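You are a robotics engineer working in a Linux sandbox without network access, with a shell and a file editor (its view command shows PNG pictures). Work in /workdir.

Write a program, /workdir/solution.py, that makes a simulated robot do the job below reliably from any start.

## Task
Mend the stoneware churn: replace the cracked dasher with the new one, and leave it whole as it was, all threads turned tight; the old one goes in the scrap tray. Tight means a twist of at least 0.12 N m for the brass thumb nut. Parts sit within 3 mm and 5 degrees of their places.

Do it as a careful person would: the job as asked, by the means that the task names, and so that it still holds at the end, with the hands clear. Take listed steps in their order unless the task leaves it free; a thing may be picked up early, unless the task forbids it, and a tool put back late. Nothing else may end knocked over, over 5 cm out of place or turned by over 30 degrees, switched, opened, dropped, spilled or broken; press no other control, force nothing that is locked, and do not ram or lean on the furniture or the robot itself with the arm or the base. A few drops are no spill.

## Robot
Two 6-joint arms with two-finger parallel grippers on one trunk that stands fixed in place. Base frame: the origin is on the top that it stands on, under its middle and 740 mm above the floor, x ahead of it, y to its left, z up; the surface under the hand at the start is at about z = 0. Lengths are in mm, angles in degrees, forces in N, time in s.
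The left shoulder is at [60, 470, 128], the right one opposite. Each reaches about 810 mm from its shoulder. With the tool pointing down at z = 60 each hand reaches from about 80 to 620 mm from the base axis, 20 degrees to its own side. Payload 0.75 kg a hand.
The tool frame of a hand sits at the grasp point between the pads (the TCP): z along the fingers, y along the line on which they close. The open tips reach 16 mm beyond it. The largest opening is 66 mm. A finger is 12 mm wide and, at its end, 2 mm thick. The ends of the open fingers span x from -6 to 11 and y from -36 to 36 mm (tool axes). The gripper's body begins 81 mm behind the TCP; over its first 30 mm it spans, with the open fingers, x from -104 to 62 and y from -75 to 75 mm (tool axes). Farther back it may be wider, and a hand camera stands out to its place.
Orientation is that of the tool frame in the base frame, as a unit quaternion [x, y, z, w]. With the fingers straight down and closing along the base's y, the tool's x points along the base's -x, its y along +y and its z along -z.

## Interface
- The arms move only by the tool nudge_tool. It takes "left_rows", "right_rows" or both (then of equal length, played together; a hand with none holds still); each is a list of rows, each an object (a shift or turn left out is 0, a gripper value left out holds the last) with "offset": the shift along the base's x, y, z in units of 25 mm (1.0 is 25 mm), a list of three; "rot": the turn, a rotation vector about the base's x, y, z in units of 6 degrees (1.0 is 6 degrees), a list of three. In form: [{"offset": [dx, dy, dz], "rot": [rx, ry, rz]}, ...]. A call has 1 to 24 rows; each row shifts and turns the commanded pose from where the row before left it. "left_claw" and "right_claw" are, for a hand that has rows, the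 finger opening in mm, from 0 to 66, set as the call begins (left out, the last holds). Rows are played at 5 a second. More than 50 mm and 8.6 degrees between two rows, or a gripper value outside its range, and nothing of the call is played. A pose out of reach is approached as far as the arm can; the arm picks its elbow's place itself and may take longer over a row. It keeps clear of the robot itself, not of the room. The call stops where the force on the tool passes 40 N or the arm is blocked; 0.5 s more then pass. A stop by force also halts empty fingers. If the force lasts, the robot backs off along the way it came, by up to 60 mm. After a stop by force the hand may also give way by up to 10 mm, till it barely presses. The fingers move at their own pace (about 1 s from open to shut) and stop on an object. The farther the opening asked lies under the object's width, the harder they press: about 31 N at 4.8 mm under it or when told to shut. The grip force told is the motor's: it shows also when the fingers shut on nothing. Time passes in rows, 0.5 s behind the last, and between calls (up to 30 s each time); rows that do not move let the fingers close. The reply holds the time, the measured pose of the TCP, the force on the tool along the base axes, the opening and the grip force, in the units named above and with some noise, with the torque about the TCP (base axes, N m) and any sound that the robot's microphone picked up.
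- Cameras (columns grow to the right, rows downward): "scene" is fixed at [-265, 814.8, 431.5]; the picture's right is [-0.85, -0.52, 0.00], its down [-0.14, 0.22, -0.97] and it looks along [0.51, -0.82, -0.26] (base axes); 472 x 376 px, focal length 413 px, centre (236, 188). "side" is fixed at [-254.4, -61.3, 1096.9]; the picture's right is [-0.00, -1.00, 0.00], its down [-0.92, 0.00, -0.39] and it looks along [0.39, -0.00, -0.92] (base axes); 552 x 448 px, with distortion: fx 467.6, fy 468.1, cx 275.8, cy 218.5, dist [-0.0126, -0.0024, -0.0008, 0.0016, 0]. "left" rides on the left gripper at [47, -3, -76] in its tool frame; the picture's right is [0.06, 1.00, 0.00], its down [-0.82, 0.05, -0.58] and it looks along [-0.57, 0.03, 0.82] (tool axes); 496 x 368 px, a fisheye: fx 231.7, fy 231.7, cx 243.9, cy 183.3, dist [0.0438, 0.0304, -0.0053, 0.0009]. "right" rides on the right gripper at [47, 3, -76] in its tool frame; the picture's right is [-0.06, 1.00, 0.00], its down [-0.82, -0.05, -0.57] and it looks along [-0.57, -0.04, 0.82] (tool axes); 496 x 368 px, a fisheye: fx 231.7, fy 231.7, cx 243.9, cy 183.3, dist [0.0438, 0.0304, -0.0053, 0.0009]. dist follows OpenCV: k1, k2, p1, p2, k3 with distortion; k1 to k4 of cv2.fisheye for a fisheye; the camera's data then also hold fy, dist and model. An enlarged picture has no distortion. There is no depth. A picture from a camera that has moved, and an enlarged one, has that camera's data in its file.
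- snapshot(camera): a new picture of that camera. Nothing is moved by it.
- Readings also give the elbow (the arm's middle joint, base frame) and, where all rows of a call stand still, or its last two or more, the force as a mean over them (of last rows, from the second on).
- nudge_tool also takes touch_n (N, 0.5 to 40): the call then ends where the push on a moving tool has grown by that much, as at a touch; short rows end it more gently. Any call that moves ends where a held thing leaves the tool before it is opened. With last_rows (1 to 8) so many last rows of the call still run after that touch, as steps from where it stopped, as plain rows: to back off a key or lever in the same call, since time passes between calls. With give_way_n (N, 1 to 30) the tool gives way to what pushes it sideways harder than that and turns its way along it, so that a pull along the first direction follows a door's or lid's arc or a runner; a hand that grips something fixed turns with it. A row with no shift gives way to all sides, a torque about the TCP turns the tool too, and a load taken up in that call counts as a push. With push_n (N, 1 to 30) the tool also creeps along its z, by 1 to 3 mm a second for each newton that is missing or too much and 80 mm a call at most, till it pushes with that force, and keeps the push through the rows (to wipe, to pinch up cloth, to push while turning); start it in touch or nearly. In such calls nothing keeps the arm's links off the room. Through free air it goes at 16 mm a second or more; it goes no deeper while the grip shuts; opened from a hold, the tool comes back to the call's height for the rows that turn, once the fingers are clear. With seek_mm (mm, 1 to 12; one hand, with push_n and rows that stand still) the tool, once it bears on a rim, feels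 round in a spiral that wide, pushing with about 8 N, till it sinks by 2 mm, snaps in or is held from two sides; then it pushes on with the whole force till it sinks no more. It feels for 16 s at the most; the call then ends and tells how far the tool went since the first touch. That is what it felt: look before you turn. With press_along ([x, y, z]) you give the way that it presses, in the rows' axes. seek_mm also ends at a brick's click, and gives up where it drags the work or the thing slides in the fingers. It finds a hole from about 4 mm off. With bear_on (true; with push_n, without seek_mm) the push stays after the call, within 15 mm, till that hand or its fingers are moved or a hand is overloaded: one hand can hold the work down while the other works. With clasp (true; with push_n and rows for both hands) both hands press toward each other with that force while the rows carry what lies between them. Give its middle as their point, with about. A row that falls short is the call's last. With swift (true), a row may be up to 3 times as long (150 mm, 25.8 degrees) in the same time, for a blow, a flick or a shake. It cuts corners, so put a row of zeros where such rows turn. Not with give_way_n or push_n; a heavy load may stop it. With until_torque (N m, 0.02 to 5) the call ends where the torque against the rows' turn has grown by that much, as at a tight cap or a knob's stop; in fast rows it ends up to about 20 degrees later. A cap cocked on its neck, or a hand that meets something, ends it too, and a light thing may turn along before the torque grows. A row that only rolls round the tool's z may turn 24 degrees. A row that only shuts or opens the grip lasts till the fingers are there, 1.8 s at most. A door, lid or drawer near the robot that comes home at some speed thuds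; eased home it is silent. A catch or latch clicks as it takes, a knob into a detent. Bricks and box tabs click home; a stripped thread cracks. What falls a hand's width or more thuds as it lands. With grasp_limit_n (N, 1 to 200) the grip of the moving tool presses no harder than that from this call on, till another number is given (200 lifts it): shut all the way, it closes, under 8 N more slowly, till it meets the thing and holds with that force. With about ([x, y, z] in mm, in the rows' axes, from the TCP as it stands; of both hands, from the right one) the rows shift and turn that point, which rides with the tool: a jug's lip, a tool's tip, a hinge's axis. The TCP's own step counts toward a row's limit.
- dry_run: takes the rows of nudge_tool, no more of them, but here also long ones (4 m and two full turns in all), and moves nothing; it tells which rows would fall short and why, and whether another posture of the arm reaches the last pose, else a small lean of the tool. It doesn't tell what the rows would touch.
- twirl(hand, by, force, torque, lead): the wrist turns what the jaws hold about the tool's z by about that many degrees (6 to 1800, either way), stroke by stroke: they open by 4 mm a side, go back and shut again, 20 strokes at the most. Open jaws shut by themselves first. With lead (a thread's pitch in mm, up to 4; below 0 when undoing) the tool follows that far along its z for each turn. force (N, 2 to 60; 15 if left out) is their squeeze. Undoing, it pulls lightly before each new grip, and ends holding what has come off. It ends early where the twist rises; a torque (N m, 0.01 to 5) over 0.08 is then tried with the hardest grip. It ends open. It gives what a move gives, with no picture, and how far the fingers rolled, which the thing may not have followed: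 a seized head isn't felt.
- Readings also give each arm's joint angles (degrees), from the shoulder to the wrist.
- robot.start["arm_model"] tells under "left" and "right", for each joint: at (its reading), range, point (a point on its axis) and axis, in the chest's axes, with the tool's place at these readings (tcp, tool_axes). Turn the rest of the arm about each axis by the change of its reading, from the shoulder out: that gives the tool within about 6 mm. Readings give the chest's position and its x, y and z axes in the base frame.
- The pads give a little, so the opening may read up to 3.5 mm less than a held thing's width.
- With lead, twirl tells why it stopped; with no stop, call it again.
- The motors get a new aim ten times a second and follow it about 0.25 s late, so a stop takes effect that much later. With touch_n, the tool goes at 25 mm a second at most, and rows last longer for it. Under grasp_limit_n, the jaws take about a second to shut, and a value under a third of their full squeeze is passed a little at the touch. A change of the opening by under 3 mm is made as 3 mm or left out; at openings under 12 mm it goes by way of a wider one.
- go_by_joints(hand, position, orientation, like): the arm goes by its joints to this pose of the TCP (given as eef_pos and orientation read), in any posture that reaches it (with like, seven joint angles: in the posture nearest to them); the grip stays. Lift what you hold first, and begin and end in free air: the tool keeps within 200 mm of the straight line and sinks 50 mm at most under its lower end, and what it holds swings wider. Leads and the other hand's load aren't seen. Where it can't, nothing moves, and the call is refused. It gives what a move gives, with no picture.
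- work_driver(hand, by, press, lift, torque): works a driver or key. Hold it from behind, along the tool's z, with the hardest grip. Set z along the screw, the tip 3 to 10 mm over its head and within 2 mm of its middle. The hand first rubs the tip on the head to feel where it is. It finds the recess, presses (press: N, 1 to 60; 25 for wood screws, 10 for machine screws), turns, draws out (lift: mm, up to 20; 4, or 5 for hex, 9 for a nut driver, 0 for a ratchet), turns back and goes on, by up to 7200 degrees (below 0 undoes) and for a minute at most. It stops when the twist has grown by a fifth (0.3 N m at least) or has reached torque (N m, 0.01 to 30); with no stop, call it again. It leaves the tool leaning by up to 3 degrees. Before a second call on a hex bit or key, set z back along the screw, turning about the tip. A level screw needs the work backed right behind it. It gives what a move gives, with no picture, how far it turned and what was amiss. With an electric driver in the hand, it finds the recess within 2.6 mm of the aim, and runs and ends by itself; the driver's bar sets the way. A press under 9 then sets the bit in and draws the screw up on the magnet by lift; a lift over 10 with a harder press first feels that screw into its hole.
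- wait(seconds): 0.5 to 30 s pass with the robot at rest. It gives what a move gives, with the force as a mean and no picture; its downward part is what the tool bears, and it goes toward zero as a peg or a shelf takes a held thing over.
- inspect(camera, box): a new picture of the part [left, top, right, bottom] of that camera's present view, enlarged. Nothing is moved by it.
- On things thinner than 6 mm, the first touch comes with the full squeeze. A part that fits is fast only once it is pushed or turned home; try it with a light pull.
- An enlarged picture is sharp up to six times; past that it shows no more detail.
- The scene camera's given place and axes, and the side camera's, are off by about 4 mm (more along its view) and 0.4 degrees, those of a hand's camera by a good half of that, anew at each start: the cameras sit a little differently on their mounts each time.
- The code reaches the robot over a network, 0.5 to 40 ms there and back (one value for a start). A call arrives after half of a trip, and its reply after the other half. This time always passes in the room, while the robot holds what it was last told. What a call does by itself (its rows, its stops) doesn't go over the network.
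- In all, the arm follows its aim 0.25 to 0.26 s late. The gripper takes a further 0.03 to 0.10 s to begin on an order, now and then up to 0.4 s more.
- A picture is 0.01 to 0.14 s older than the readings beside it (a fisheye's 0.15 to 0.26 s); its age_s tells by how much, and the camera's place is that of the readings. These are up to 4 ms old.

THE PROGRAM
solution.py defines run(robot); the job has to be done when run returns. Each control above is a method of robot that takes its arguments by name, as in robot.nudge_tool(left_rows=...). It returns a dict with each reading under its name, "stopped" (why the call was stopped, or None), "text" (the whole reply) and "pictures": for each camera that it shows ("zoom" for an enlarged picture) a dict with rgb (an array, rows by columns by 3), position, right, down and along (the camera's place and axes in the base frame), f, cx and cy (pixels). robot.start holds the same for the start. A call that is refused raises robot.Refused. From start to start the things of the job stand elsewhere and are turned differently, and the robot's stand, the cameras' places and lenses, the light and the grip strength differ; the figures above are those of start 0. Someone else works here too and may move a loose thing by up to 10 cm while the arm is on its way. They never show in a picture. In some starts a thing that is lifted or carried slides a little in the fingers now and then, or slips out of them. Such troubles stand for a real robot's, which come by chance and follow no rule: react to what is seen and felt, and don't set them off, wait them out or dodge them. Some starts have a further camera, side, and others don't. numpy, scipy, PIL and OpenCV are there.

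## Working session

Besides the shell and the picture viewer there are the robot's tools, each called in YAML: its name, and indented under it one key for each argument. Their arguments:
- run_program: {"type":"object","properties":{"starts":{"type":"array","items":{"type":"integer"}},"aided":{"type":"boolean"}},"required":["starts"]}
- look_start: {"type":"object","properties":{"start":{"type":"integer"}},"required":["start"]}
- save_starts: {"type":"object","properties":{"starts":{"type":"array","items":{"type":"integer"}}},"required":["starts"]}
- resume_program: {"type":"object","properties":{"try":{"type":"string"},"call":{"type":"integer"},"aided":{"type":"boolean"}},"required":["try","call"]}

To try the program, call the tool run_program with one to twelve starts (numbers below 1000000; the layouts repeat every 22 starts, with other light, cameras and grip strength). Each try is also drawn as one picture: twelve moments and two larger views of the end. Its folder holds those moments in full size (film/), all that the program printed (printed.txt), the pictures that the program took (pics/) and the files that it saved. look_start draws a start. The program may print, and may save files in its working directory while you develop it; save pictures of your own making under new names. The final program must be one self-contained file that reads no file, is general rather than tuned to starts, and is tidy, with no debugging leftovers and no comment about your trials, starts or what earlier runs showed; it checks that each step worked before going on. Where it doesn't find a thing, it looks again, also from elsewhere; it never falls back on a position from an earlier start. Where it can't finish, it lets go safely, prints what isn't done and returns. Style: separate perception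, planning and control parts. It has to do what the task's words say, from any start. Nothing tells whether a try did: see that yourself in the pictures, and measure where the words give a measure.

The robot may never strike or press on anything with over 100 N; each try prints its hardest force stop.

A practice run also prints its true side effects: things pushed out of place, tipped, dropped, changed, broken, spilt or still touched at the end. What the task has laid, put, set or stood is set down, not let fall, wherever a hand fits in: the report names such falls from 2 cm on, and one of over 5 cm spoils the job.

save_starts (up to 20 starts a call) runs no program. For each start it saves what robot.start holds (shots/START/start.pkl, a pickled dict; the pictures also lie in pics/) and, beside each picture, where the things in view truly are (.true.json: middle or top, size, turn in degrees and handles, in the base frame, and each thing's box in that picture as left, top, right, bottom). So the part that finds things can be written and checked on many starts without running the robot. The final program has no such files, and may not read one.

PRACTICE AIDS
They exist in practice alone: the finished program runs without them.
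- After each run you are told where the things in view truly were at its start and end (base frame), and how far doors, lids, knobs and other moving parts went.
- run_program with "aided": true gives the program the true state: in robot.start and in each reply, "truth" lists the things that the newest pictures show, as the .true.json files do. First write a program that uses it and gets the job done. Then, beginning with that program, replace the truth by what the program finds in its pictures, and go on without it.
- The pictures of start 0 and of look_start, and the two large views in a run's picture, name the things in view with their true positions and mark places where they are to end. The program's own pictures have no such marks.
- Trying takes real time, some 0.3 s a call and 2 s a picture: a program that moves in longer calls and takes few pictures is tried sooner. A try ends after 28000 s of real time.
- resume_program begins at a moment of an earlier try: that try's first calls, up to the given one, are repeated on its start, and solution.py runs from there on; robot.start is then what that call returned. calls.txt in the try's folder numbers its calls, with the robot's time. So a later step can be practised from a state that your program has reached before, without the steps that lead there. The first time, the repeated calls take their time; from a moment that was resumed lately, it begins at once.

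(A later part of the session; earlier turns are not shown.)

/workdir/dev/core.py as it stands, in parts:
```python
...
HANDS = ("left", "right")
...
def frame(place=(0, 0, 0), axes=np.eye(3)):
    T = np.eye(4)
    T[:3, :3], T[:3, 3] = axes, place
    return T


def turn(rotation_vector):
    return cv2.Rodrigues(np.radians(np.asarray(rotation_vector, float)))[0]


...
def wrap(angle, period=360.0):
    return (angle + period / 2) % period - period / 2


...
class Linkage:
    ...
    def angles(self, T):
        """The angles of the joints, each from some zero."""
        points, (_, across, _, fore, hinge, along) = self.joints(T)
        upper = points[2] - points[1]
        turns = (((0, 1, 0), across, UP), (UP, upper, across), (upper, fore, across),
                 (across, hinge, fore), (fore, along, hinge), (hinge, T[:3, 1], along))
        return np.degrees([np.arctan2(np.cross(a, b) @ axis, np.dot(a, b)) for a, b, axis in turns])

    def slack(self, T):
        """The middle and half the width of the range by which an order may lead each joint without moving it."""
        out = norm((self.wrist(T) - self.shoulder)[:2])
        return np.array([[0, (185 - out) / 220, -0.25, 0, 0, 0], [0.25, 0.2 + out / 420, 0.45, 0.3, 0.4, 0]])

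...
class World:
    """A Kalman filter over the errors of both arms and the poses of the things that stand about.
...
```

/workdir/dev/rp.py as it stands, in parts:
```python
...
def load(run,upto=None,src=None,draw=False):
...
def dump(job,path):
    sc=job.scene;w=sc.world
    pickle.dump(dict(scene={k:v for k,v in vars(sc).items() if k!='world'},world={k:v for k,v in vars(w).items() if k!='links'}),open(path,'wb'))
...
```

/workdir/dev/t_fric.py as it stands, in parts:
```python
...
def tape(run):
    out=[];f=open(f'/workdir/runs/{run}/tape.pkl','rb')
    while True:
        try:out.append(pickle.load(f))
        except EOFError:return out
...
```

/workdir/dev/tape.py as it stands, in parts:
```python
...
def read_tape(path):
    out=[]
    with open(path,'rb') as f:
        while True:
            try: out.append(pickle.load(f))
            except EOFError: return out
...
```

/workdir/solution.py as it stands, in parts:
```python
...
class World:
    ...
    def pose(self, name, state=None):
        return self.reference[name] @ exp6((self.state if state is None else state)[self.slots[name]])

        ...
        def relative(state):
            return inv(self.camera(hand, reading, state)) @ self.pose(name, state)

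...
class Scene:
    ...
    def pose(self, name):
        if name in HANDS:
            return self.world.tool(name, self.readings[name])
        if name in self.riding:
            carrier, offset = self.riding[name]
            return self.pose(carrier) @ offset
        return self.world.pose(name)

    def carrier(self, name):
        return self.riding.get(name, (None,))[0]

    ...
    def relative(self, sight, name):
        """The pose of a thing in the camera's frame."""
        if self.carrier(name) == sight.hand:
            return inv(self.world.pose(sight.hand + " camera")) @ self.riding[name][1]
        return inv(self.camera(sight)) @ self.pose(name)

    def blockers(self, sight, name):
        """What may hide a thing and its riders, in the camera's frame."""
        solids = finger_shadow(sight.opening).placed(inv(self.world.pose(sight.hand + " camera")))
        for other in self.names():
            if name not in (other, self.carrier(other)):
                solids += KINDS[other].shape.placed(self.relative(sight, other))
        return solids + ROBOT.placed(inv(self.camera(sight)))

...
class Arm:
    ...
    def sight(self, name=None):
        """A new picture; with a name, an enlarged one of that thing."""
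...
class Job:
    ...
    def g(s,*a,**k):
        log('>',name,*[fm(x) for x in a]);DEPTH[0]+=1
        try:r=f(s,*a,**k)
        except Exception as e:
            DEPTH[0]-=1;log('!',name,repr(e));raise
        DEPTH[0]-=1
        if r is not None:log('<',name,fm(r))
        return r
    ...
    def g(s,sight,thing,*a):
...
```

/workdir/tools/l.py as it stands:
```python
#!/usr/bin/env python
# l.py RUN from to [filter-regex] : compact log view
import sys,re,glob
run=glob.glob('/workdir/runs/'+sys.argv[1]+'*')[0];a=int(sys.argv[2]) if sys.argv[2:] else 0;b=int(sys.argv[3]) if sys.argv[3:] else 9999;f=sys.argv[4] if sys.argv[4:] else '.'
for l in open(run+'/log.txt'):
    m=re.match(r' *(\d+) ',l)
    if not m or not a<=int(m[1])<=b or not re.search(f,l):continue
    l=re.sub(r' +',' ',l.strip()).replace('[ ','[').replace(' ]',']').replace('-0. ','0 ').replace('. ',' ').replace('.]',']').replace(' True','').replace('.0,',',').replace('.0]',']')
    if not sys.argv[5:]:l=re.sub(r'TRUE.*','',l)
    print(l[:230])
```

```bash
cd /workdir/dev; export OMP_NUM_THREADS=1 OPENBLAS_NUM_THREADS=1; cat > t_lead2.py <<'E'
# t_lead2.py RUN a b: the orders and readings, joint by joint
import sys;from data import *
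run=sys.argv[1];a,b=int(sys.argv[2]),int(sys.argv[3])
t=read_tape(f'/workdir/runs/{run}/tape.pkl');st=t[0][2];W=World(st)
rd=lambda r,h:frame(r[h+'_eef_pos'],Rotation.from_quat(r[h+'_orientation']).as_matrix())
O={h:rd(st,h) for h in HANDS};prev={}
np.set_printoptions(precision=2,suppress=True,linewidth=220)
for n,(name,kw,r) in enumerate(t):
    h=None
    if name=='go_by_joints':
        h=kw['hand'];O[h]=frame(kw['position'],Rotation.from_quat(kw['orientation']).as_matrix())
    if name=='nudge_tool':
        h='left' if 'left_rows' in kw else 'right'
        for row in kw[h+'_rows']:O[h]=frame(O[h][:3,3]+25*np.array(row['offset']),turn(6*np.array(row['rot']))@O[h][:3,:3])
        if r['stopped']:O[h]=rd(r,h)
    if h:
        L=W.links[h];R=rd(r,h);qo,qr=L.angles(O[h]),L.angles(R);m,w=L.slack(R)
        if a<=n<=b and h in prev:print(n,h[0],'dO',wrap(qo-prev[h][0])[:5],'dR',wrap(qr-prev[h][1])[:5],'lead',(wrap(qo-qr)-m)[:5],'w%.2f'%w[1],(O[h]-R)[:3,3].round(1))
        prev[h]=qo,qr
E
python t_lead2.py 021_start5 194 207; python t_lead2.py 021_start5 232 246;
```

```text
194 r dO [ 45.41 -12.88  12.46  -0.29 -10.96] dR [ 44.88 -13.74  11.86  -0.47 -10.29] lead [ 0.44 -0.56  0.16  0.12 -0.57] w0.68 [-2.4  2.   4.3]
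196 r dO [ 0.01  4.51  2.35  0.72 -6.24] dR [ 0.25  3.44  2.56  0.83 -6.57] lead [ 0.2   0.54 -0.04  0.01 -0.24] w0.70 [-1.   2.3  0. ]
197 r dO [-0.02  4.04  2.12 -0.9  -6.22] dR [ 0.29  3.79  2.28 -0.82 -6.25] lead [-0.1   0.83 -0.21 -0.07 -0.21] w0.72 [ 0.7  3.  -0.5]
198 r dO [0. 0. 0. 0. 0.] dR [-0.03  0.11  0.04  0.02 -0.15] lead [-0.08  0.72 -0.25 -0.09 -0.06] w0.72 [0.6 2.8 0.1]
200 r dO [-0.01  2.02  1.21  0.48 -2.9 ] dR [ 0.01  1.97  1.1   0.39 -2.65] lead [-0.09  0.78 -0.14 -0.   -0.31] w0.72 [ 0.5  2.9 -0.6]
201 r dO [ 0.4   0.83  0.86  0.61 -0.57] dR [ 0.82  0.82  0.88 -0.16 -0.89] lead [-0.52  0.79 -0.16  0.77  0.  ] w0.72 [ 0.9  2.  -0.9]
202 r dO [ 1.57 -2.15  1.72 -1.41 -0.73] dR [ 1.14 -0.61  1.55 -0.9  -0.87] lead [-0.08 -0.78  0.01  0.25  0.14] w0.71 [-0.2  1.8  5.6]
203 r dO [ 1.21 -1.12  1.85 -0.78 -0.97] dR [ 0.66 -1.24  1.2  -0.48 -0.54] lead [ 0.47 -0.69  0.66 -0.05 -0.29] w0.69 [-2.1 -1.   1.8]
204 r dO [ 0.41 -0.37  0.53  0.44  0.85] dR [ 0.67 -0.69  0.57  0.01  0.2 ] lead [ 0.21 -0.38  0.63  0.38  0.36] w0.69 [-1.6 -3.2 -0.3]
205 r dO [ 0.67 -0.45  0.51 -0.71  0.13] dR [ 0.58 -0.66  0.44 -0.43  0.39] lead [ 0.3  -0.19  0.7   0.1   0.11] w0.68 [-1.4 -3.  -1.4]
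206 r dO [ 0.42 -0.63  0.47 -0.04  0.26] dR [ 0.53 -0.54  0.4  -0.38  0.07] lead [ 0.19 -0.29  0.77  0.44  0.3 ] w0.67 [-1.5 -4.  -1.6]
207 r dO [-0.2   0.29 -0.77 -0.43 -0.29] dR [-0.05 -0.04  0.08  0.03 -0.04] lead [ 0.05  0.04 -0.08 -0.02  0.05] w0.67 [-0.3  1.9  1.9]
232 r dO [ 10.22  38.96 -48.34  -2.37  10.49] dR [  9.63  39.54 -48.62  -2.22  10.47] lead [ 0.51  0.73 -0.34 -0.34  0.18] w1.33 [-3.4  0.9  8.9]
234 r dO [ 0.09 -2.06  2.17  0.9  -1.7 ] dR [ 0.07 -0.05  1.45  0.7  -1.23] lead [ 0.53 -1.28  0.38 -0.14 -0.29] w1.33 [-5.5 -2.8 23.1]
235 r dO [ 0.08 -0.43  0.79 -0.54 -0.58] dR [ 0.26 -0.31  1.01 -0.42 -0.75] lead [ 0.36 -1.4   0.16 -0.26 -0.12] w1.33 [-3.7 -3.8 25.4]
236 r dO [-0.01 -0.13  0.41 -0.3  -0.35] dR [ 0.03 -0.11  0.12 -0.07 -0.08] lead [ 0.32 -1.42  0.45 -0.49 -0.39] w1.33 [-2.6 -4.  24.2]
237 r dO [ 0.03 -0.01  0.03 -0.11 -0.03] dR [ 0.03 -0.08  0.21 -0.11 -0.2 ] lead [ 0.32 -1.35  0.27 -0.48 -0.22] w1.33 [-2.6 -4.  24.5]
238 r dO [ 0.02  0.04 -0.06 -0.1   0.07] dR [ 0.04 -0.04  0.05 -0.13 -0.03] lead [ 0.29 -1.27  0.16 -0.46 -0.11] w1.33 [-2.4 -4.  24.3]
239 r dO [-0.01  0.01 -0.01 -0.01  0.  ] dR [ 0.1   0.1   0.02 -0.24  0.02] lead [ 0.19 -1.36  0.13 -0.22 -0.14] w1.33 [-2.3 -4.1 25.2]
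240 r dO [-0.   -0.13  0.99 -0.05 -0.81] dR [ 0.15 -0.4   1.38  0.07 -1.07] lead [ 0.04 -1.09 -0.27 -0.34  0.13] w1.33 [-0.4 -4.  25. ]
241 r dO [ 0.19 -0.02  1.14  0.72 -0.87] dR [ 0.21  0.1   0.53 -0.2  -0.39] lead [ 0.02 -1.2   0.34  0.58 -0.35] w1.33 [-3.2 -2.9 22.1]
242 r dO [-0.02 -0.14  0.77  0.31 -0.7 ] dR [-0.06 -0.55  1.36  0.21 -1.14] lead [ 0.05 -0.8  -0.25  0.68  0.09] w1.33 [-3.5 -1.8 21.5]
243 r dO [ 0.02 -0.03  1.18  0.03 -0.9 ] dR [-0.08 -0.47  0.74  0.13 -0.65] lead [ 0.15 -0.37  0.19  0.57 -0.17] w1.32 [-3.8 -1.  15.2]
244 r dO [ 0.05  0.02  0.67 -0.94 -0.56] dR [ 0.05 -0.36  0.63 -0.16 -0.54] lead [ 0.15  0.    0.23 -0.21 -0.19] w1.32 [-1.1 -1.2 12.1]
245 r dO [ 0.   -0.06  0.76 -0.05 -0.67] dR [ 0.04 -0.49  0.96 -0.15 -0.91] lead [ 0.12  0.42  0.02 -0.12  0.05] w1.31 [-0.9 -0.7  9.2]
246 r dO [ 0.  0. -0. -0.  0.] dR [ 0.08 -0.01  0.08 -0.26 -0.13] lead [ 0.04  0.43 -0.05  0.14  0.18] w1.31 [-1.1 -0.9  9.3]
```

```bash
cd /workdir/dev; cat src/50_plan.py; cat src/10_geometry.py
```

```text
# ============================================================================
# Planning
# ============================================================================

FLIP = np.diag([1.0, -1.0, -1.0])


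def hand_axes(heading, lean=0.0):
    """The axes of a tool with its camera towards the heading, leaning its back that way by the given angle."""
    return turn((0, 0, heading)) @ turn((0, lean, 0)) @ FLIP


def polar(link, T):
    """A tool pose as seen from the shoulder: bearing, radius, height, the roll and two leans."""
    span = T[:3, 3] - link.shoulder
    swing = bearing(span)
    angles = Rotation.from_matrix(turn((0, 0, -swing - 180)) @ T[:3, :3] @ FLIP).as_euler("ZYX", degrees=True)
    return np.r_[swing, norm(span[:2]), T[2, 3], angles]


def from_polar(link, p):
    axes = turn((0, 0, p[0] + 180)) @ Rotation.from_euler("ZYX", p[3:], degrees=True).as_matrix() @ FLIP
    return frame(np.r_[link.shoulder[:2] + ring(p[1], 1, p[0])[0], p[2]], axes)


def between(A, B, share):
    return frame(A[:3, 3] + share * (B[:3, 3] - A[:3, 3]), turn(share * turn_of(B[:3, :3] @ A[:3, :3].T)) @ A[:3, :3])


def line(A, B, step=25.0, swing=6.0):
    count = int(max(norm(B[:3, 3] - A[:3, 3]) / step, norm(turn_of(B[:3, :3] @ A[:3, :3].T)) / swing)) + 1
    return [between(A, B, (k + 1) / count) for k in range(count)]


def arc(link, A, B, step=30.0, swing=7.0):
    """Poses from A to B that swing round the shoulder and keep the wrist within its range."""
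    a, b = polar(link, A), polar(link, B)
    d = b - a
    length = norm([np.radians(d[0]) * max(a[1], b[1]), d[1], d[2]])
    count = int(max(length / step, (abs(d[0] + d[3]) + norm(d[4:])) / swing)) + 1
    return [from_polar(link, a + d * (k + 1) / count) for k in range(count)]


def backed(T, distance):
    """A tool pose drawn back along the fingers."""
    return T @ frame((0, 0, -distance))


def hand_points(opening):
    """Points on the body of the hand, and on its fingers."""
    palm = [(x, y, z) for x in np.linspace(-104, 66, 8) for y in np.linspace(-75, 75, 7) for z in (-78, -160)
            if abs(y) < 60 or -60 < x < 45]
    wrist = np.vstack([at_height(ring(45, 8), z) for z in (-200, -245)])
    depths = np.arange(-44, 17, 5)
    blades = [(x * np.interp(z, (-45, 16), (24, 6)), side * (opening / 2 + np.interp(z, (-45, -20, 16), (45, 18, 3))), z)
              for x, side, z in product((-1, 1), (-1, 1), depths)]
    return np.vstack([palm, wrist, [(70, -20, -66), (70, 20, -66)]]), np.array(blades)


class Planner:
    """Chooses hands, grasps, places, viewpoints and routes."""
    LEANS = (0, 10, 20, 30)
    ROOM = 12.0

    def __init__(self, scene):
        self.scene, self.links = scene, scene.world.links

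    def inward(self, hand, T):
        """The heading from a place to the shoulder."""
        return bearing(self.links[hand].shoulder - T[:3, 3])

    def nearest_hand(self, T):
        return min(HANDS, key=lambda hand: norm((self.links[hand].shoulder - T[:3, 3])[:2]))

    def station(self, hand, swing=5.0, radius=270.0, lean=0.0, height=330.0):
        """A pose above all things, swung towards the middle by an angle."""
        link = self.links[hand]
        return from_polar(link, [-swing * np.sign(link.shoulder[1]), radius, height, 0, lean, 0])

    def overlook(self, hand, T, shift=0.0):
        """A pose above all things, from which the surroundings of a place show clear of the fingers."""
        link = self.links[hand]
        swing, distance = polar(link, T)[:2]
        radius = np.clip(distance - 30, 220, 430)
        lean = np.clip((distance - radius - 30) / 8, -10, 25)
        return from_polar(link, [swing + np.degrees(shift / radius), radius, 310, 0, lean, 0])

    def obstacles(self, without=()):
        scene = self.scene
        return sum((KINDS[name].shape.placed(scene.pose(name)) for name in scene.names()
                    if scene.carrier(name) not in HANDS and not {name, scene.carrier(name)} & set(without)), ROBOT.solids)

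    def clearance(self, hand, poses, opening):
        """How near the hand, with what it holds, comes to anything at these poses."""
        points, held = np.vstack(hand_points(opening)), self.scene.held(hand)
        if held:
            points = np.vstack([points, apply(self.scene.riding[held][1], KINDS[held].shape.edges[::3, :3])])
        solids = self.obstacles()
        return min(depth_outside(apply(T, points), solids).min() for T in poses)

    def judge(self, hand, name, place, support):
        """A function that tells how awkward a tool pose is for taking or leaving a part at a place."""
        kind, link = KINDS[name], self.links[hand]
        body, blades = hand_points(kind.opening)
        things, others = self.obstacles([name]), self.obstacles([name, support])
        lift = max(kind.entry + 14 - place[2, 3], 0) if support == "churn" else 50

        def room(points, solids):
            return depth_outside(points, solids).min()

        def cost(T):
            strain = max(link.strain(T), link.strain(raised(T, lift)))
            if strain == np.inf:
                return strain
            back, tips = apply(T, body), apply(T, blades)
            free = min(room(back, things), room(tips, others), back[:, 2].min())
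            close = min(room(tips, things), tips[:, 2].min())
            return strain + 10 / free + (close < 0.5) if free > 6 and close > -2.5 else np.inf
        return cost

    def grasps(self, hand, name, place, support, lean):
        """The workable grasps of a part at a place, leaning so far from its axis, each with its cost, the best first."""
        tilt, towards = tilt_of(place), bearing(place[:3, 2])
        if tilt > 10:
            options = [(0.3, hand_axes(towards, tilt - lean)), (0, hand_axes(towards + 180, lean - tilt))]
        elif name == "crank":
            options = [(extra, hand_axes(yaw_of(place) + turned, lean)) for extra, turned in ((0, 180), (0.6, 160), (0.6, 200), (1.2, 0))]
        else:
            options = [(0, hand_axes(self.inward(hand, place) + turned, lean)) for turned in range(-120, 121, 20)]
        cost = self.judge(hand, name, place, support)
        poses = [(extra, KINDS[name].grasp(place, axes)) for extra, axes in options]
        return ranked((cost(T) + extra + lean / 15, T) for extra, T in poses)

    def placings(self, hand, name, offset, place, support):
        """The workable tool poses that bring a held part to a place, each with its cost, the best first.

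        On the churn, a part that is put on as it was saves turning the crank afterwards.
        """
        extras = dict.fromkeys(range(0, 360, 15), 0)
        if support == "churn":
            extras = {"lid": {0: 0}, "crank": {0: 0, 180: 0.8},
                      "new dasher": {yaw: 0.7 * bool(yaw % 180) for yaw in extras}}.get(name, extras)
        cost = self.judge(hand, name, place, support)
        poses = [(extra, place @ upright(yaw=yaw) @ inv(offset)) for yaw, extra in extras.items()]
        return ranked((cost(T) + extra, T) for extra, T in poses)

    def transfer(self, name, source, target, hands=HANDS):
        """The best way to carry a part between two places, each a pose and a support: cost, hand and grasp."""
        options = []
        for hand in hands:
            for lean in self.LEANS:
                if min(options, default=[np.inf], key=first)[0] < lean / 15:
                    break
                for cost, T in self.grasps(hand, name, *source, lean)[:None if name in ("lid", "crank") else 1]:
                    options += [(cost + more, hand, T) for more, _ in
                                self.placings(hand, name, inv(T) @ source[0], *target)[:1]]
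        return min(options, default=None, key=first)

    def free_spots(self, name, margin):
        """Places on the bare table with room for a part, and that room."""
        room = np.minimum(self.scene.room, self.scene.free_room([name]))[::4, ::4] - KINDS[name].radius
        return GRID[::4, ::4][room > margin], room[room > margin]

    def parking(self, name, hand):
        """Where to keep a part for a while: handy, but out of the way. Room is left for larger parts to come."""
        taken = []
        larger = [other for other in ("lid", "crank") if name in ("nut", "crank") and self.scene.carrier(other) == "churn"]
        for part in [other for other in larger if other != name] + [name]:
            spots, room = self.free_spots(part, 10)
            for spot, radius in taken:
                room = np.minimum(room, norm(spots - spot) - radius - KINDS[part].radius)
            own, other = (norm(spots - self.links[h].shoulder[:2]) for h in sorted(HANDS, key=lambda h: h != hand))
            costs = (np.abs(own - 300) + np.maximum(680 - other, 0) + 0.5 * np.maximum(150 - spots[:, 0], 0)
                     + 4 * np.maximum(65 - room, 0) + 0.4 * norm(spots - self.scene.pose("churn")[:2, 3]))
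            for k in costs.argsort()[:60]:
                place = upright(*spots[k], 0, self.inward(hand, upright(*spots[k])) + 180)
                if room[k] > 10 and any(cost < 1.2 for cost, _ in self.grasps(hand, part, place, None, 0)):
                    taken.append((spots[k], KINDS[part].radius))
                    break
            else:
                raise Trouble(f"there is no room on the table for the {part}")
        return place

    def delivery(self, name, target):
        """The best way to bring a part, wherever it is, to a place: cost, hand and grasp; or None."""
        hand = self.scene.carrier(name)
        if hand not in HANDS:
            return self.transfer(name, (self.scene.pose(name), hand), target)
        return next(((cost, hand, None) for cost, _ in self.placings(hand, name, self.scene.riding[name][1], *target)), None)

    def relay(self, name, target):
        """A place on the table from which a part can go on to its target: cost, hand, grasp and that place; or None."""
        spots, room = self.free_spots(name, 12)
        farther = np.max([norm(spots - link.shoulder[:2]) for link in self.links.values()], 0)
        options = []
        for k in (farther + 3 * np.maximum(35 - room, 0) + np.maximum(160 - norm(spots), 0)).argsort()[:12]:
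            stop = (upright(*spots[k]), None)
            there, on = self.delivery(name, stop), self.transfer(name, stop, target, [self.nearest_hand(target[0])])
            if there and on:
                options.append((there[0] + on[0] + 15 / room[k], *there[1:], stop))
        return min(options, default=None, key=first)

    def next_leg(self, name, target):
        """The hand, the grasp and the place for the next leg of a part's way."""
        way = self.delivery(name, target)
        if way is None or way[0] > 2.5:
            relay = self.relay(name, target)
            if relay and (way is None or relay[0] + 0.5 < way[0]):
                return relay[1:]
        if way is None:
            raise Trouble(f"no hand can bring the {name} to its place")
        return way[1], way[2], target

    def viewpoint(self, sight, name, base):
        """Near a pose of the hand, the one from which a thing shows best."""
        hand, options = sight.hand, []
        for roll, back, side, up in product((0, -45, 45, -90, 90), (0, 50, 110), (0, -170, 170), (0, 40)):
            T = base @ upright(yaw=roll)
            ahead = unit(T[:3, 0] * (1, 1, 0))
            shift = back * ahead + side * np.cross(UP, ahead) + up * UP
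            options.append((norm(shift) / 700 + abs(roll) / 600, frame(shift) @ T))
        best = (0, base)
        for cost, T in ranked(options):
            if cost - 0.75 >= best[0]:
                break
            if self.links[hand].strain(T) < np.inf and self.clearance(hand, [T], sight.opening) > self.ROOM - 2:
                seen = self.scene.showing(sight._replace(reading=self.scene.world.reading_at(hand, T)), name)[1]
                best = min(best, (cost - min(seen, 0.75) + 0.3 * (seen < 0.45), T), key=first)
        return best[1]

    def route(self, hand, start, goal, opening):
        """Poses from start to goal that keep clear of everything, as low and short as can be."""
        link = self.links[hand]

        def lifted(T, height, radius):
            p = polar(link, T)
            p[1:3] = min(p[1], radius), max(p[2], height)
            while p[1] > 250 and norm(link.wrist(from_polar(link, p)) - link.shoulder) > 0.96 * (link.upper + link.fore):
                p[1] -= 10
            return from_polar(link, p)

        needed = min(self.ROOM + 8, self.clearance(hand, [start, goal], opening) - 3)
        top, best = max(start[2, 3], goal[2, 3]), (-np.inf, None)
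        for rise, radius in product((None, 0, 40, 80, 130, 200, 280), (999, 330, 250)):
            stops = [start, goal] if rise is None else [start, lifted(start, top + rise, radius), lifted(goal, top + rise, radius), goal]
            poses = [T for A, B in zip(stops, stops[1:]) if norm(log6(inv(A) @ B)) > 1 for T in arc(link, A, B)] or [goal]
            room = self.clearance(hand, poses, opening)
            if room >= needed:
                return poses
            best = max(best, (room, poses), key=first)
        if best[0] < min(3, needed - 3):
            raise Trouble("there is no clear way for the hand")
        return best[1]


def first(option):
    return option[0]


def ranked(options):
    return sorted((option for option in options if option[0] < np.inf), key=first)
"""Replace the cracked dasher of the stoneware churn.

Lengths are in mm and angles in degrees; a pose is a 4 x 4 matrix.
"""
from dataclasses import dataclass
from functools import partial
from itertools import product
from typing import NamedTuple

import cv2
import numpy as np
from scipy.spatial.transform import Rotation

HANDS = ("left", "right")
UP = np.array([0.0, 0.0, 1.0])


class Trouble(Exception):
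    """A step that did not work."""


# ============================================================================
# Geometry
# ============================================================================

def frame(place=(0, 0, 0), axes=np.eye(3)):
    T = np.eye(4)
    T[:3, :3], T[:3, 3] = axes, place
    return T


def turn(rotation_vector):
    return cv2.Rodrigues(np.radians(np.asarray(rotation_vector, float)))[0]


def turn_of(axes):
    return Rotation.from_matrix(axes).as_rotvec(degrees=True)


def upright(x=0.0, y=0.0, z=0.0, yaw=0.0):
    return frame((x, y, z), turn((0, 0, yaw)))


def raised(T, height):
    return upright(z=height) @ T


def inv(T):
    return frame(-T[:3, :3].T @ T[:3, 3], T[:3, :3].T)


def apply(T, points):
    return np.asarray(points, float) @ T[:3, :3].T + T[:3, 3]


def exp6(change):
    return frame(change[:3], turn(change[3:]))


def log6(T):
    return np.r_[T[:3, 3], turn_of(T[:3, :3])]


def norm(v):
    return np.linalg.norm(v, axis=-1)


def unit(v):
    v = np.asarray(v, float)
    return v / (norm(v)[..., None] + 1e-12)


def limited(v, length):
    return v * min(1, length / (norm(v) + 1e-12))


def wrap(angle, period=360.0):
    return (angle + period / 2) % period - period / 2


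def bearing(v):
    return np.degrees(np.arctan2(v[1], v[0]))


def yaw_of(T):
    return bearing(T[:2, 0])


def tilt_of(T):
    return np.degrees(np.arccos(np.clip(T[2, 2], -1, 1)))


def nearest_turn(T, like, period):
    """Of the poses that look the same as T, the one most like another."""
    yaw = yaw_of(inv(T) @ like)
    return T @ upright(yaw=yaw - wrap(yaw, period) if period else yaw)


def pairs(items):
    return zip(items, items[1:])


def ring(radius, count, phase=0.0):
    angles = np.radians(phase + np.arange(count) * 360.0 / count)
    return radius * np.c_[np.cos(angles), np.sin(angles)]


def hexagon(across_flats):
    return ring(across_flats / np.sqrt(3), 6, 30)


def at_height(points, z):
    return np.c_[points, np.full(len(points), z)]


def covariance(*deviations):
    return np.diag(np.square(np.hstack(deviations).astype(float)))


def rect(x0, x1, y0, y1):
    return np.array([(x0, y0), (x1, y0), (x1, y1), (x0, y1)], float)
```

```bash
cd /workdir/dev; python ../tools/l.py 021_start5 312 460 '' 1 | grep -v ' s[0-9-]' | cut -c1-170
```

```text
312 # measure lid m 0.95 s 0.91 <[254.3 12.6 100.1]|-110 t0.1> d [-0.2 0 0 -0.2 0 -0] off <[-0.7 0.1 100]|-0 t0.2> TRUE(310) [258, 13] z[100, 128] yaw -111.0 tilt 0
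312 < attempt
312 > attempt turn_crank_home crank
312 > turn_crank_home
312 > bring crank churn
312 > take_hold left crank <[80.1 167.9 20]|93 t0.0>
313  l travel <[78.9 169.1 89.2]|94 t0.3> F [1 -8 -1] Tz 0.01 op 50.0
314 # observe crank m 0.93 s 1.00 <[79.9 170.1 0]|-87 t0.0> d [-0.2 -0.1 0 0 0 0] TRUE(313) [86, 145] z[0, 42] yaw -86.0 tilt 0
317  l pause <[80.9 167.8 39.3]|93 t0.5> F [-1 0 4] Tz -0.03 op 50.0
318 # observe crank m 0.91 s 1.00 <[79.8 170 0]|-87 t0.0> d [0.1 -0.1 0 0 0 0.1] TRUE(317) [86, 145] z[0, 42] yaw -86.0 tilt 0
321  l relax <[80.8 168.9 21]|94 t0.3> F [-1 2 -1] Tz -0.08 op 33.5
321 > lift left crank
327  l pause <[81.6 169.5 74.4]|93 t0.4> F [-1 0 -8] Tz 0.02 op 33.5
328 # measure crank m 0.86 s 0.84 <[81.5 170.7 54]|-88 t0.6> d [0.1 1 0.5 -0.2 0.3 -0.7] off <[1.1 -0.1 20.4]|-179 t0.5> TRUE(327) [87, 146] z[53, 96] yaw -87.0 tilt 0
328 > fit_on left crank
328 > regard left churn <[253.5 12.6 197.5]|-7 t0.5>
329  l travel <[254.3 12.7 235.5]|-7 t0.5> F [-7 17 -9] Tz 0.05 op 33.5
330 # observe churn m 0.89 s 0.75 <[254.5 12.1 0]|-110 t0.2> d [-0.1 0 0 0 0 -0.2] TRUE(329) [258, 11] z[0, 153] yaw -110.0 tilt 0
330 < regard sight
331 # measure new dasher m 0.92 s 0.75 <[254.7 12 30.3]|162 t0.0> d [-0.1 0.3 0.1 -0.1 -0.1 -9.2] off <[0 0.2 30.2]|-88 t0.1> TRUE(329) [258, 12] z[30, 141] yaw 42.0 tilt
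332  l travel <[254.2 12.6 186.7]|-16 t0.3> F [8 -16 4] Tz 0.07 op 33.5
333 # measure crank m 0.88 s 0.84 <[255.1 12.4 166.4]|163 t0.4> d [0.1 0 0.1 -0.1 0.2 -0.1] off <[1 -0.1 20.3]|-179 t0.7> TRUE(332) [234, 20] z[166, 209] yaw 163.0 tilt 1
347 > let_go left crank
348  l relax <[254.1 11.9 149.2]|-17 t1.5> F [3 -6 5] Tz 0.01 op 33.5
349  l let_go <[254.6 15.8 207.6]|-17 t1.4> F [-6 12 -7] Tz -0.02 op 49.6
350 # observe churn m 0.82 s 0.92 <[254 11.8 0]|-110 t0.2> d [0.5 -0.4 0 0 0 -0.2] TRUE(349) [258, 11] z[0, 153] yaw -110.0 tilt 0
351 # measure crank m 0.89 s 1.00 <[254 11.6 130]|162 t6.4> d [0 0.1 1 -0.4 6.2 0.2] off <[0 0.4 130]|-87 t6.2> TRUE(349) [231, 19] z[123, 174] yaw 162.0 tilt 6
351 > take_hold left crank <[252.9 11.9 150]|-18 t0.0>
351 > regard left churn <[252.9 11.9 205]|-18 t0.0> 50
352  l travel <[252.3 14.7 203.2]|-17 t0.4> F [-7 15 -8] Tz 0.05 op 49.6
353 # observe churn m 0.89 s 0.88 <[254.2 11.8 0]|-110 t0.2> d [-0.1 0.2 0 0 0 -0] TRUE(352) [258, 11] z[0, 153] yaw -110.0 tilt 0
353 < regard sight
354 # measure crank m 0.91 s 1.00 <[254.3 11.6 130.3]|162 t6.6> d [-0.2 0 0.2 -0.2 0.2 -0.1] off <[0 0.6 130.3]|-88 t6.4> TRUE(352) [231, 19] z[123, 174] yaw 162.0 tilt 6
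359  l relax <[253.4 12.4 148.2]|-18 t0.6> F [-1 2 1] Tz -0.03 op 33.5
360  l roll <[253.3 11.1 149.2]|75 t0.8> F [3 -7 2] Tz -0.01 op 33.5
361  l roll <[253.4 11.5 148.9]|70 t0.8> F [0 3 1] Tz 0.02 op 33.5
361 > let_go left crank
362  l relax <[253.7 10.8 148.8]|70 t0.9> F [5 -9 4] Tz -0.01 op 33.5
363  l let_go <[253 13.5 209.6]|70 t0.9> F [-6 15 -6] Tz -0.04 op 49.6
364 # observe churn m 0.90 s 0.80 <[254.2 11.6 0]|-110 t0.2> d [0.2 0.1 0 0 0 0.2] TRUE(363) [258, 11] z[0, 153] yaw -110.0 tilt 0
365 # measure crank m 0.92 s 1.00 <[254.3 11.8 129.9]|-109 t6.2> d [0.2 0.4 -0.4 1.6 -0.4 0.6] off <[-0.4 0.4 129.8]|1 t6.1> TRUE(363) [248, -14] z[123, 174] yaw -109.0 t
365 < attempt
365 > attempt tighten_nut nut
365 > tighten_nut
365 > bring nut churn
365 > take_hold left nut <[360.8 430.7 19]|-148 t0.0>
367  l travel <[362.7 431.6 88.9]|-147 t0.2> F [0 -1 5] Tz 0.01 op 39.5
368 # observe nut m 0.93 s 1.00 <[359.1 429.6 -0]|-158 t0.0> d [0 0 0 0 0 0] TRUE(367) [362, 429] z[0, 12] yaw 79.0 tilt 0
371  l pause <[360.9 430.7 36.9]|-148 t0.2> F [1 0 4] Tz 0.05 op 39.5
372 # observe nut m 0.83 s 1.00 <[359 429.5 -0]|-158 t0.0> d [0.2 0 0 0 0 0] TRUE(371) [362, 429] z[0, 12] yaw 79.0 tilt 0
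375  l relax <[360.2 431.5 17.5]|-148 t0.8> F [1 1 2] Tz -0.07 op 25.3
375 > lift left nut
381  l pause <[358.7 432.1 67.7]|-148 t1.1> F [2 1 -8] Tz 0.02 op 25.3
382 # measure nut m 0.93 s 0.69 <[356.9 431.1 49.7]|-157 t0.3> d [0.2 -1.2 -0.5 0.4 -0.4 0] off <[2 -0.2 18]|10 t1.1> TRUE(381) [360, 430] z[50, 62] yaw 78.0 tilt 0
382 > fit_on left nut
382 > regard left churn <[253.8 9.7 195.1]|95 t1.1>
384  l travel <[253.9 10.1 233.6]|95 t1.3> F [-7 17 -9] Tz 0.02 op 25.3
385 # observe churn m 0.94 s 0.70 <[254.2 11.7 0]|-110 t0.2> d [-0.1 0 0 0 0 0.1] TRUE(384) [258, 11] z[0, 153] yaw -110.0 tilt 0
385 < regard sight
386  l travel <[254.5 9 183.5]|95 t1.0> F [7 -19 5] Tz 0.03 op 25.3
387 # measure nut m 0.89 s 0.69 <[254.6 11 165.4]|85 t0.3> d [-0.1 -0.1 -0.1 -0.3 0 -0] off <[1.9 -0.1 18.2]|10 t0.8> TRUE(386) [258, 11] z[165, 177] yaw -40.0 tilt 0
398 > let_go left nut
399  l relax <[254.5 9.8 166.6]|95 t1.6> F [-4 11 -10] Tz -0.02 op 25.3
400  l let_go <[253.8 11.7 227.1]|95 t1.7> F [-5 11 -5] Tz -0.02 op 40.3
401 # observe churn m 0.88 s 0.83 <[254.5 11.9 0]|-110 t0.2> d [-0.2 0.2 0 0 0 0.1] TRUE(400) [258, 11] z[0, 153] yaw -110.0 tilt 0
402 # measure nut m 0.77 s 1.00 <[254.3 11.8 148.6]|85 t0.5> d [0 -0.2 0.6 0.7 0.3 0] off <[-0.1 0.2 148.6]|-165 t0.7> TRUE(400) [258, 11] z[148, 160] yaw -40.0 tilt 0
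402 > take_hold left nut <[254.4 12.2 167.6]|-97 t0.0>
402 > regard left churn <[254.4 12.2 222.6]|-97 t0.0> 40
404  l travel <[252.5 9.3 208.7]|-97 t1.3> F [1 -3 1] Tz -0.01 op 40.3
405 # observe churn m 0.93 s 0.81 <[254.6 11.9 0]|-110 t0.2> d [0 0.1 0 0 0 0] TRUE(404) [258, 11] z[0, 153] yaw -110.0 tilt 0
405 < regard sight
406 # measure nut m 0.86 s 1.00 <[254.4 11.7 148.5]|85 t0.5> d [-0.1 -0.1 -0.1 -0.1 -0.4 0] off <[0 0.3 148.4]|-165 t0.6> TRUE(404) [258, 11] z[148, 160] yaw -40.0 tilt 0
411  l relax <[254.5 12.2 168.6]|-97 t0.2> F [-4 9 0] Tz -0.05 op 25.9
412  l roll <[254.1 12.2 167.9]|-36 t0.1> F [1 -5 1] Tz 0.01 op 25.9
412 > regrip_nut left 150.00
413  l roll <[254.2 13.6 170]|-101 t0.4> F [-3 6 -3] Tz -0.02 op 39.9
414 # observe churn m 0.85 s 0.76 <[254.5 12.5 0]|-110 t0.2> d [-0.5 -0.3 0 0 0 0.1] TRUE(413) [258, 12] z[0, 153] yaw -110.0 tilt 0
414 # measure nut m 0.85 s 1.00 <[254.2 12.4 147.6]|-110 t0.5> d [0 0.2 -0.1 -0.6 0 -0] off <[0 0.2 147.6]|0 t0.6> TRUE(413) [258, 12] z[148, 160] yaw 21.0 tilt 0
416  l relax <[254.3 12.4 166.2]|-97 t0.0> F [4 -10 4] Tz 0.03 op 25.9
417  l roll <[254 12.2 165.2]|-36 t0.1> F [4 -8 4] Tz 0.04 op 25.9
417 > regrip_nut left 150.00
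418  l roll <[254.4 12.4 166.3]|-101 t0.2> F [0 -2 1] Tz -0.04 op 39.9
419 # observe churn m 0.87 s 0.75 <[254.2 12.6 0]|-110 t0.2> d [0 -0.3 0 0 0 -0.1] TRUE(418) [258, 12] z[0, 153] yaw -110.0 tilt 0
419 # measure nut m 0.82 s 1.00 <[253.9 12.5 146.7]|-110 t0.3> d [0 0.1 0 -0.4 0 0] off <[0 0.1 146.7]|0 t0.4> TRUE(418) [258, 12] z[147, 159] yaw 81.0 tilt 0
420  l relax <[254.4 12.4 166.3]|-100 t0.1> F [-4 9 -3] Tz 0.05 op 25.9
421  l roll <[254.1 12.3 165.5]|-40 t0.1> F [4 -9 3] Tz 0.01 op 25.9
421 > regrip_nut left 150.00
422  l roll <[254.7 13.2 166.2]|-100 t0.3> F [-2 3 -1] Tz -0.06 op 39.9
423 # observe churn m 0.84 s 0.74 <[254.2 12.6 0]|-110 t0.2> d [-0.1 0 0 0 0 0.1] TRUE(422) [258, 12] z[0, 153] yaw -110.0 tilt 0
423 # measure nut m 0.87 s 1.00 <[254 12.5 145.8]|-110 t0.4> d [0 0.1 -0.1 -0.5 -0.1 0] off <[0 0.1 145.8]|0 t0.5> TRUE(422) [258, 12] z[146, 158] yaw 142.0 tilt 0
425  l relax <[254.4 12 164.4]|-97 t0.3> F [1 0 -1] Tz 0.04 op 25.9
426  l roll <[254.1 12.2 163.7]|-37 t0.1> F [0 1 0] Tz 0.07 op 25.9
426 > regrip_nut left 150.00
427  l roll <[253.5 13.3 162.6]|-101 t0.3> F [-2 4 -2] Tz -0.04 op 39.9
428 # observe churn m 0.86 s 0.72 <[254 12.7 0]|-110 t0.2> d [0 -0.3 0 0 0 -0.4] TRUE(427) [257, 12] z[0, 153] yaw -110.0 tilt 0
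428 # measure nut m 0.90 s 1.00 <[253.7 12.6 144.9]|-110 t0.5> d [0 0.2 0 -0.6 -0.1 0] off <[0 0.2 144.9]|0 t0.6> TRUE(427) [257, 12] z[145, 157] yaw -157.0 tilt 0
429  l relax <[254.3 13.5 163.1]|-100 t0.2> F [2 -1 0] Tz 0.00 op 25.8
430  l roll <[251.2 13.5 162.3]|-40 t0.6> F [3 -9 7] Tz 0.02 op 25.8
430 > regrip_nut left 150.00
431  l roll <[252.1 13.4 162.2]|-101 t0.3> F [0 0 0] Tz -0.04 op 39.8
432 # observe churn m 0.84 s 0.72 <[252.6 13 0]|-111 t0.2> d [0.2 -1.3 0 0 0 -0.7] TRUE(431) [256, 12] z[0, 153] yaw -111.0 tilt 0
432 # measure nut m 0.82 s 1.00 <[252.4 12.9 144.1]|-111 t0.4> d [0 0.1 0 -0.5 -0.1 0] off <[0 0.1 144]|0 t0.5> TRUE(431) [256, 12] z[144, 156] yaw -95.0 tilt 0
433  l relax <[252.7 13.8 162.4]|-100 t0.3> F [3 -3 0] Tz 0.03 op 25.8
434  l roll <[250.5 14.2 161.6]|-40 t0.5> F [-4 7 1] Tz 0.04 op 25.8
434 > regrip_nut left 150.00
435  l roll <[251.8 14.2 162.8]|-101 t0.3> F [-1 2 -2] Tz -0.04 op 39.8
436 # observe churn m 0.81 s 0.71 <[251.4 14.2 0]|-111 t0.2> d [-0.6 -1.5 0 0 0 -0.8] TRUE(435) [255, 13] z[0, 153] yaw -112.0 tilt 0
436 # measure nut m 0.71 s 1.00 <[251.1 14.1 143.3]|-111 t0.0> d [0 0 0.1 -0.1 0 0] off <[0 0 143.3]|0 t0.1> TRUE(435) [255, 13] z[143, 155] yaw -34.0 tilt 0
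437  l relax <[252 14.2 162.9]|-100 t0.3> F [2 -5 1] Tz 0.00 op 25.8
439  l roll <[250.2 13.8 162.1]|-40 t0.4> F [-3 4 1] Tz 0.04 op 25.8
439 > regrip_nut left 150.00
440  l roll <[251 15 162.1]|-100 t0.6> F [-2 4 -3] Tz 0.02 op 39.8
441 # observe churn m 0.71 s 0.71 <[251 14.1 0]|-112 t0.2> d [0.2 -0.4 0 0 0 -0.2] TRUE(440) [254, 13] z[0, 153] yaw -112.0 tilt 0
441 # measure nut m 0.79 s 1.00 <[250.7 14 142.7]|-112 t0.2> d [0 0.1 0.2 -0.3 -0.1 -0] off <[0 0.1 142.6]|0 t0.3> TRUE(440) [254, 13] z[143, 155] yaw 27.0 tilt 0
442  l relax <[251.5 15 162]|-100 t0.5> F [3 -7 1] Tz 0.05 op 25.8
443  l roll <[250.2 13.3 161.5]|131 t0.4> F [2 -4 5] Tz -0.26 op 25.3 stopped in row 17 (left hand): the torque grew by the amount asked; the commanded pose is now the me
443 > wind_up left
444  l pause <[250.2 13.3 161.5]|131 t0.4> F [3 -4 5] Tz -0.25 op 25.3
445  l roll <[250.2 13.3 161.5]|130 t0.4> F [1 -1 1] Tz 0.26 op 25.3
446  l pause <[250.2 13.4 161.5]|130 t0.4> F [0 0 1] Tz 0.21 op 25.3
447  l roll <[250.2 13.3 161.5]|128 t0.5> F [-2 4 1] Tz 0.30 op 25.3
448  l pause <[250.2 13.3 161.5]|128 t0.5> F [-2 4 0] Tz 0.29 op 25.3
448 < wind_up
448 > let_go left nut
449  l relax <[250.2 13.4 161.6]|128 t0.5> F [-1 2 -8] Tz -0.14 op 25.3
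450  l let_go <[250.3 13.8 231.8]|129 t1.4> F [-7 16 -8] Tz 0.02 op 40.3
451 # observe churn m 0.84 s 0.83 <[250.6 14.3 0]|-112 t0.2> d [0 -0.4 0 0 0 -0.8] TRUE(450) [252, 14] z[0, 153] yaw -113.0 tilt 0
452 # measure nut m 0.88 s 0.97 <[250.2 14.4 142.7]|-112 t0.2> d [-0.2 0 0.4 0 -0.3 -0] off <[-0.2 0 142.7]|-0 t0.3> TRUE(450) [252, 14] z[142, 154] yaw -97.0 tilt 0
452 < attempt
452 > attempt look_over None
452 > look_over
452 > regard left churn <[250.3 14.1 216.7]|113 t0.0> 50
454  l travel <[250.4 13.7 216.7]|113 t0.4> F [5 -9 5] Tz 0.01 op 50.3
455 # observe churn m 0.81 s 0.82 <[250.5 14.5 0]|-113 t0.2> d [-0.2 -0.2 0 0 0 -0.3] TRUE(454) [252, 14] z[0, 153] yaw -113.0 tilt 0
455 < regard sight
456 # measure crank m 0.86 s 0.64 <[251.5 14.6 129.8]|-114 t3.6> d [-0.3 0.8 -0.1 -1.1 -2.4 -1.4] off <[-0.7 1.2 129.7]|-1 t3.6> TRUE(454) [243, -10] z[126, 172] yaw -114
456 > turn_crank_home
456 > bring crank churn
457 # measure lid m 0.96 s 0.70 <[250.4 15.5 100.5]|-113 t0.1> d [-0.3 -0.3 0.4 0.1 0.1 -0] off <[-1 -0.2 100.5]|-0 t0.1> TRUE(454) [252, 15] z[100, 128] yaw -114.0 tilt 
458 # measure crank m 0.85 s 0.64 <[251.5 14.6 129.7]|-114 t3.5> d [0.1 0 -0.1 0 -0.1 -0] off <[-0.6 1.2 129.7]|-1 t3.5> TRUE(454) [243, -10] z[126, 172] yaw -114.0 tilt 
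459 # measure nut m 0.86 s 1.00 <[250.2 14.6 143.3]|-113 t0.2> d [0 0.1 0.6 -0.3 0.2 0] off <[-0.2 0.1 143.3]|-0 t0.3> TRUE(454) [252, 14] z[142, 154] yaw -97.0 tilt 0
459 < attempt
459 > attempt finish
459 > finish
460  l travel <[330.1 446.2 329.9]|175 t0.5> F [10 -1 6] Tz 0.00 op 65.9
460 < attempt
```

```bash
cd /workdir/dev; export OMP_NUM_THREADS=1 OPENBLAS_NUM_THREADS=1; ls ../runs; cat > rec_meas.py <<'E'
# rec_meas.py RUN: record every measure() of a run: picture, result, blockers
import sys,os,types,pickle,shutil
run=sys.argv[1];d=f'/tmp/rp_{run}';os.makedirs(d,exist_ok=True);os.chdir(d)
m=types.ModuleType('sol');sys.modules['sol']=m;g=m.__dict__
exec(compile(open(f'/workdir/runs/{run}/solution.py').read(),'solution.py','exec'),g)
out=[];f=g['Scene'].measure
def measure(s,sight,name,*a):
    before=s.relative(sight,name);r=f(s,sight,name,*a)
    out.append(dict(n=g['TAPE'].n,name=name,carrier=s.carrier(name),ok=r,before=before,T=s.relative(sight,name),blockers=s.blockers(sight,name),view={k:v for k,v in vars(sight.view).items() if k!='smooth'},mount=s.world.pose(sight.hand+' camera')))
    return r
g['Scene'].measure=measure
g['TAPE']=g['Tape'](None,run,None)
try:g['_run'](g['TAPE'])
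except g['TapeEnd']:pass
os.makedirs('/workdir/dev/meas',exist_ok=True);pickle.dump(out,open(f'/workdir/dev/meas/{run}.pkl','wb'));print(run,len(out))
E
time (printf '%s\n' 021_start5 021_start15 020_start4 020_start2 | xargs -P2 -n1 python rec_meas.py 2>&1 | tail -20)
```

```text
003_start0
004_start0
005_start0
006_start0
006_start15
006_start9
007_start9
008_start9
009_start0
009_start9
010_start0
010_start9
011_start0
012_start0
012_start1
012_start10
012_start2
012_start3
012_start4
012_start5
012_start6
012_start7
012_start8
012_start9
013_start11
013_start12
013_start15
013_start16
013_start17
013_start18
013_start19
013_start20
013_start21
014_start4
015_start4
016_start0
016_start4
017_start0
017_start4
018_start4
019_start2
019_start4
020_start2
020_start4
021_start15
021_start5
Setback: the stud doesn't show in its place.
Setback: the stud doesn't show in its place.
Setback: the churn doesn't show where it was.
Setback: the churn doesn't show where it was.
Setback: the stud doesn't show in its place.
Setback: the stud doesn't show in its place.
Setback: the stud doesn't show in its place.
Setback: the stud doesn't show in its place.
Setback: the stud doesn't show in its place.
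Setback: the stud doesn't show in its place.
Not done: put the nut on and tighten it; look the churn over.
020_start4 78
Setback: the fingers don't hold the crank.
Setback: the crank isn't to be seen.
Setback: the crank isn't to be seen.
Setback: the churn doesn't show where it was.
Setback: the crank isn't to be seen.
Setback: the crank isn't to be seen.
Not done: bring the crank to the table; bring the lid to the table; bring the old dasher to the tray; bring the new dasher to the churn; bring the lid to the churn; put the crank back as it was; put the nut on and tighten it; look the churn over.
020_start2 44
real	1m27.171s
user	2m15.032s
sys	0m10.799s
```

```bash
cd /workdir/dev; export OMP_NUM_THREADS=1 OPENBLAS_NUM_THREADS=1; ls -la meas; (printf '%s\n' 019_start2 019_start4 017_start0 018_start4 | xargs -P2 -n1 python rec_meas.py 2>&1 | grep -v Setback | tail -8); python - <<'E'
import pickle,glob,collections
for f in sorted(glob.glob('/workdir/dev/meas/*')):
    d=pickle.load(open(f,'rb'));print(f[-14:],collections.Counter((x['name'],x['ok']) for x in d if x['carrier'] in('left','right')))
E
```

```text
total 111792
drwxr-xr-x 2 agent agent     4096 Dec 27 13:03 .
drwxr-xr-x 7 agent agent     4096 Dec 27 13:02 ..
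-rw-r--r-- 1 agent agent 18379981 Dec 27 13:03 020_start2.pkl
-rw-r--r-- 1 agent agent 41098787 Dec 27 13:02 020_start4.pkl
-rw-r--r-- 1 agent agent 21476068 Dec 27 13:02 021_start15.pkl
-rw-r--r-- 1 agent agent 33504737 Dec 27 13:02 021_start5.pkl
019_start2 25
Traceback (most recent call last):
  File "/workdir/dev/rec_meas.py", line 6, in <module>
    out=[];f=g['Scene'].measure
             ~^^^^^^^^^
KeyError: 'Scene'
sol.Trouble: the churn wasn't where it had been
017_start0 28
017_start0.pkl Counter({('nut', np.True_): 2, ('crank', np.True_): 2, ('lid', np.True_): 2})
019_start2.pkl Counter({('nut', np.True_): 2, ('crank', np.True_): 2, ('lid', np.True_): 2})
019_start4.pkl Counter({('nut', np.True_): 2, ('crank', np.True_): 2, ('lid', np.True_): 2, ('old dasher', np.True_): 2})
020_start2.pkl Counter({('nut', np.True_): 2})
020_start4.pkl Counter({('nut', np.True_): 9, ('new dasher', np.True_): 7, ('lid', np.True_): 5, ('crank', np.True_): 4, ('old dasher', np.True_): 2, ('new dasher', np.False_): 1})
21_start15.pkl Counter({('old dasher', np.False_): 13, ('nut', np.True_): 4, ('old dasher', np.True_): 4, ('crank', np.True_): 2, ('lid', np.True_): 2})
021_start5.pkl Counter({('nut', np.True_): 4, ('crank', np.True_): 4, ('lid', np.True_): 4, ('old dasher', np.True_): 2, ('new dasher', np.True_): 2})
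```

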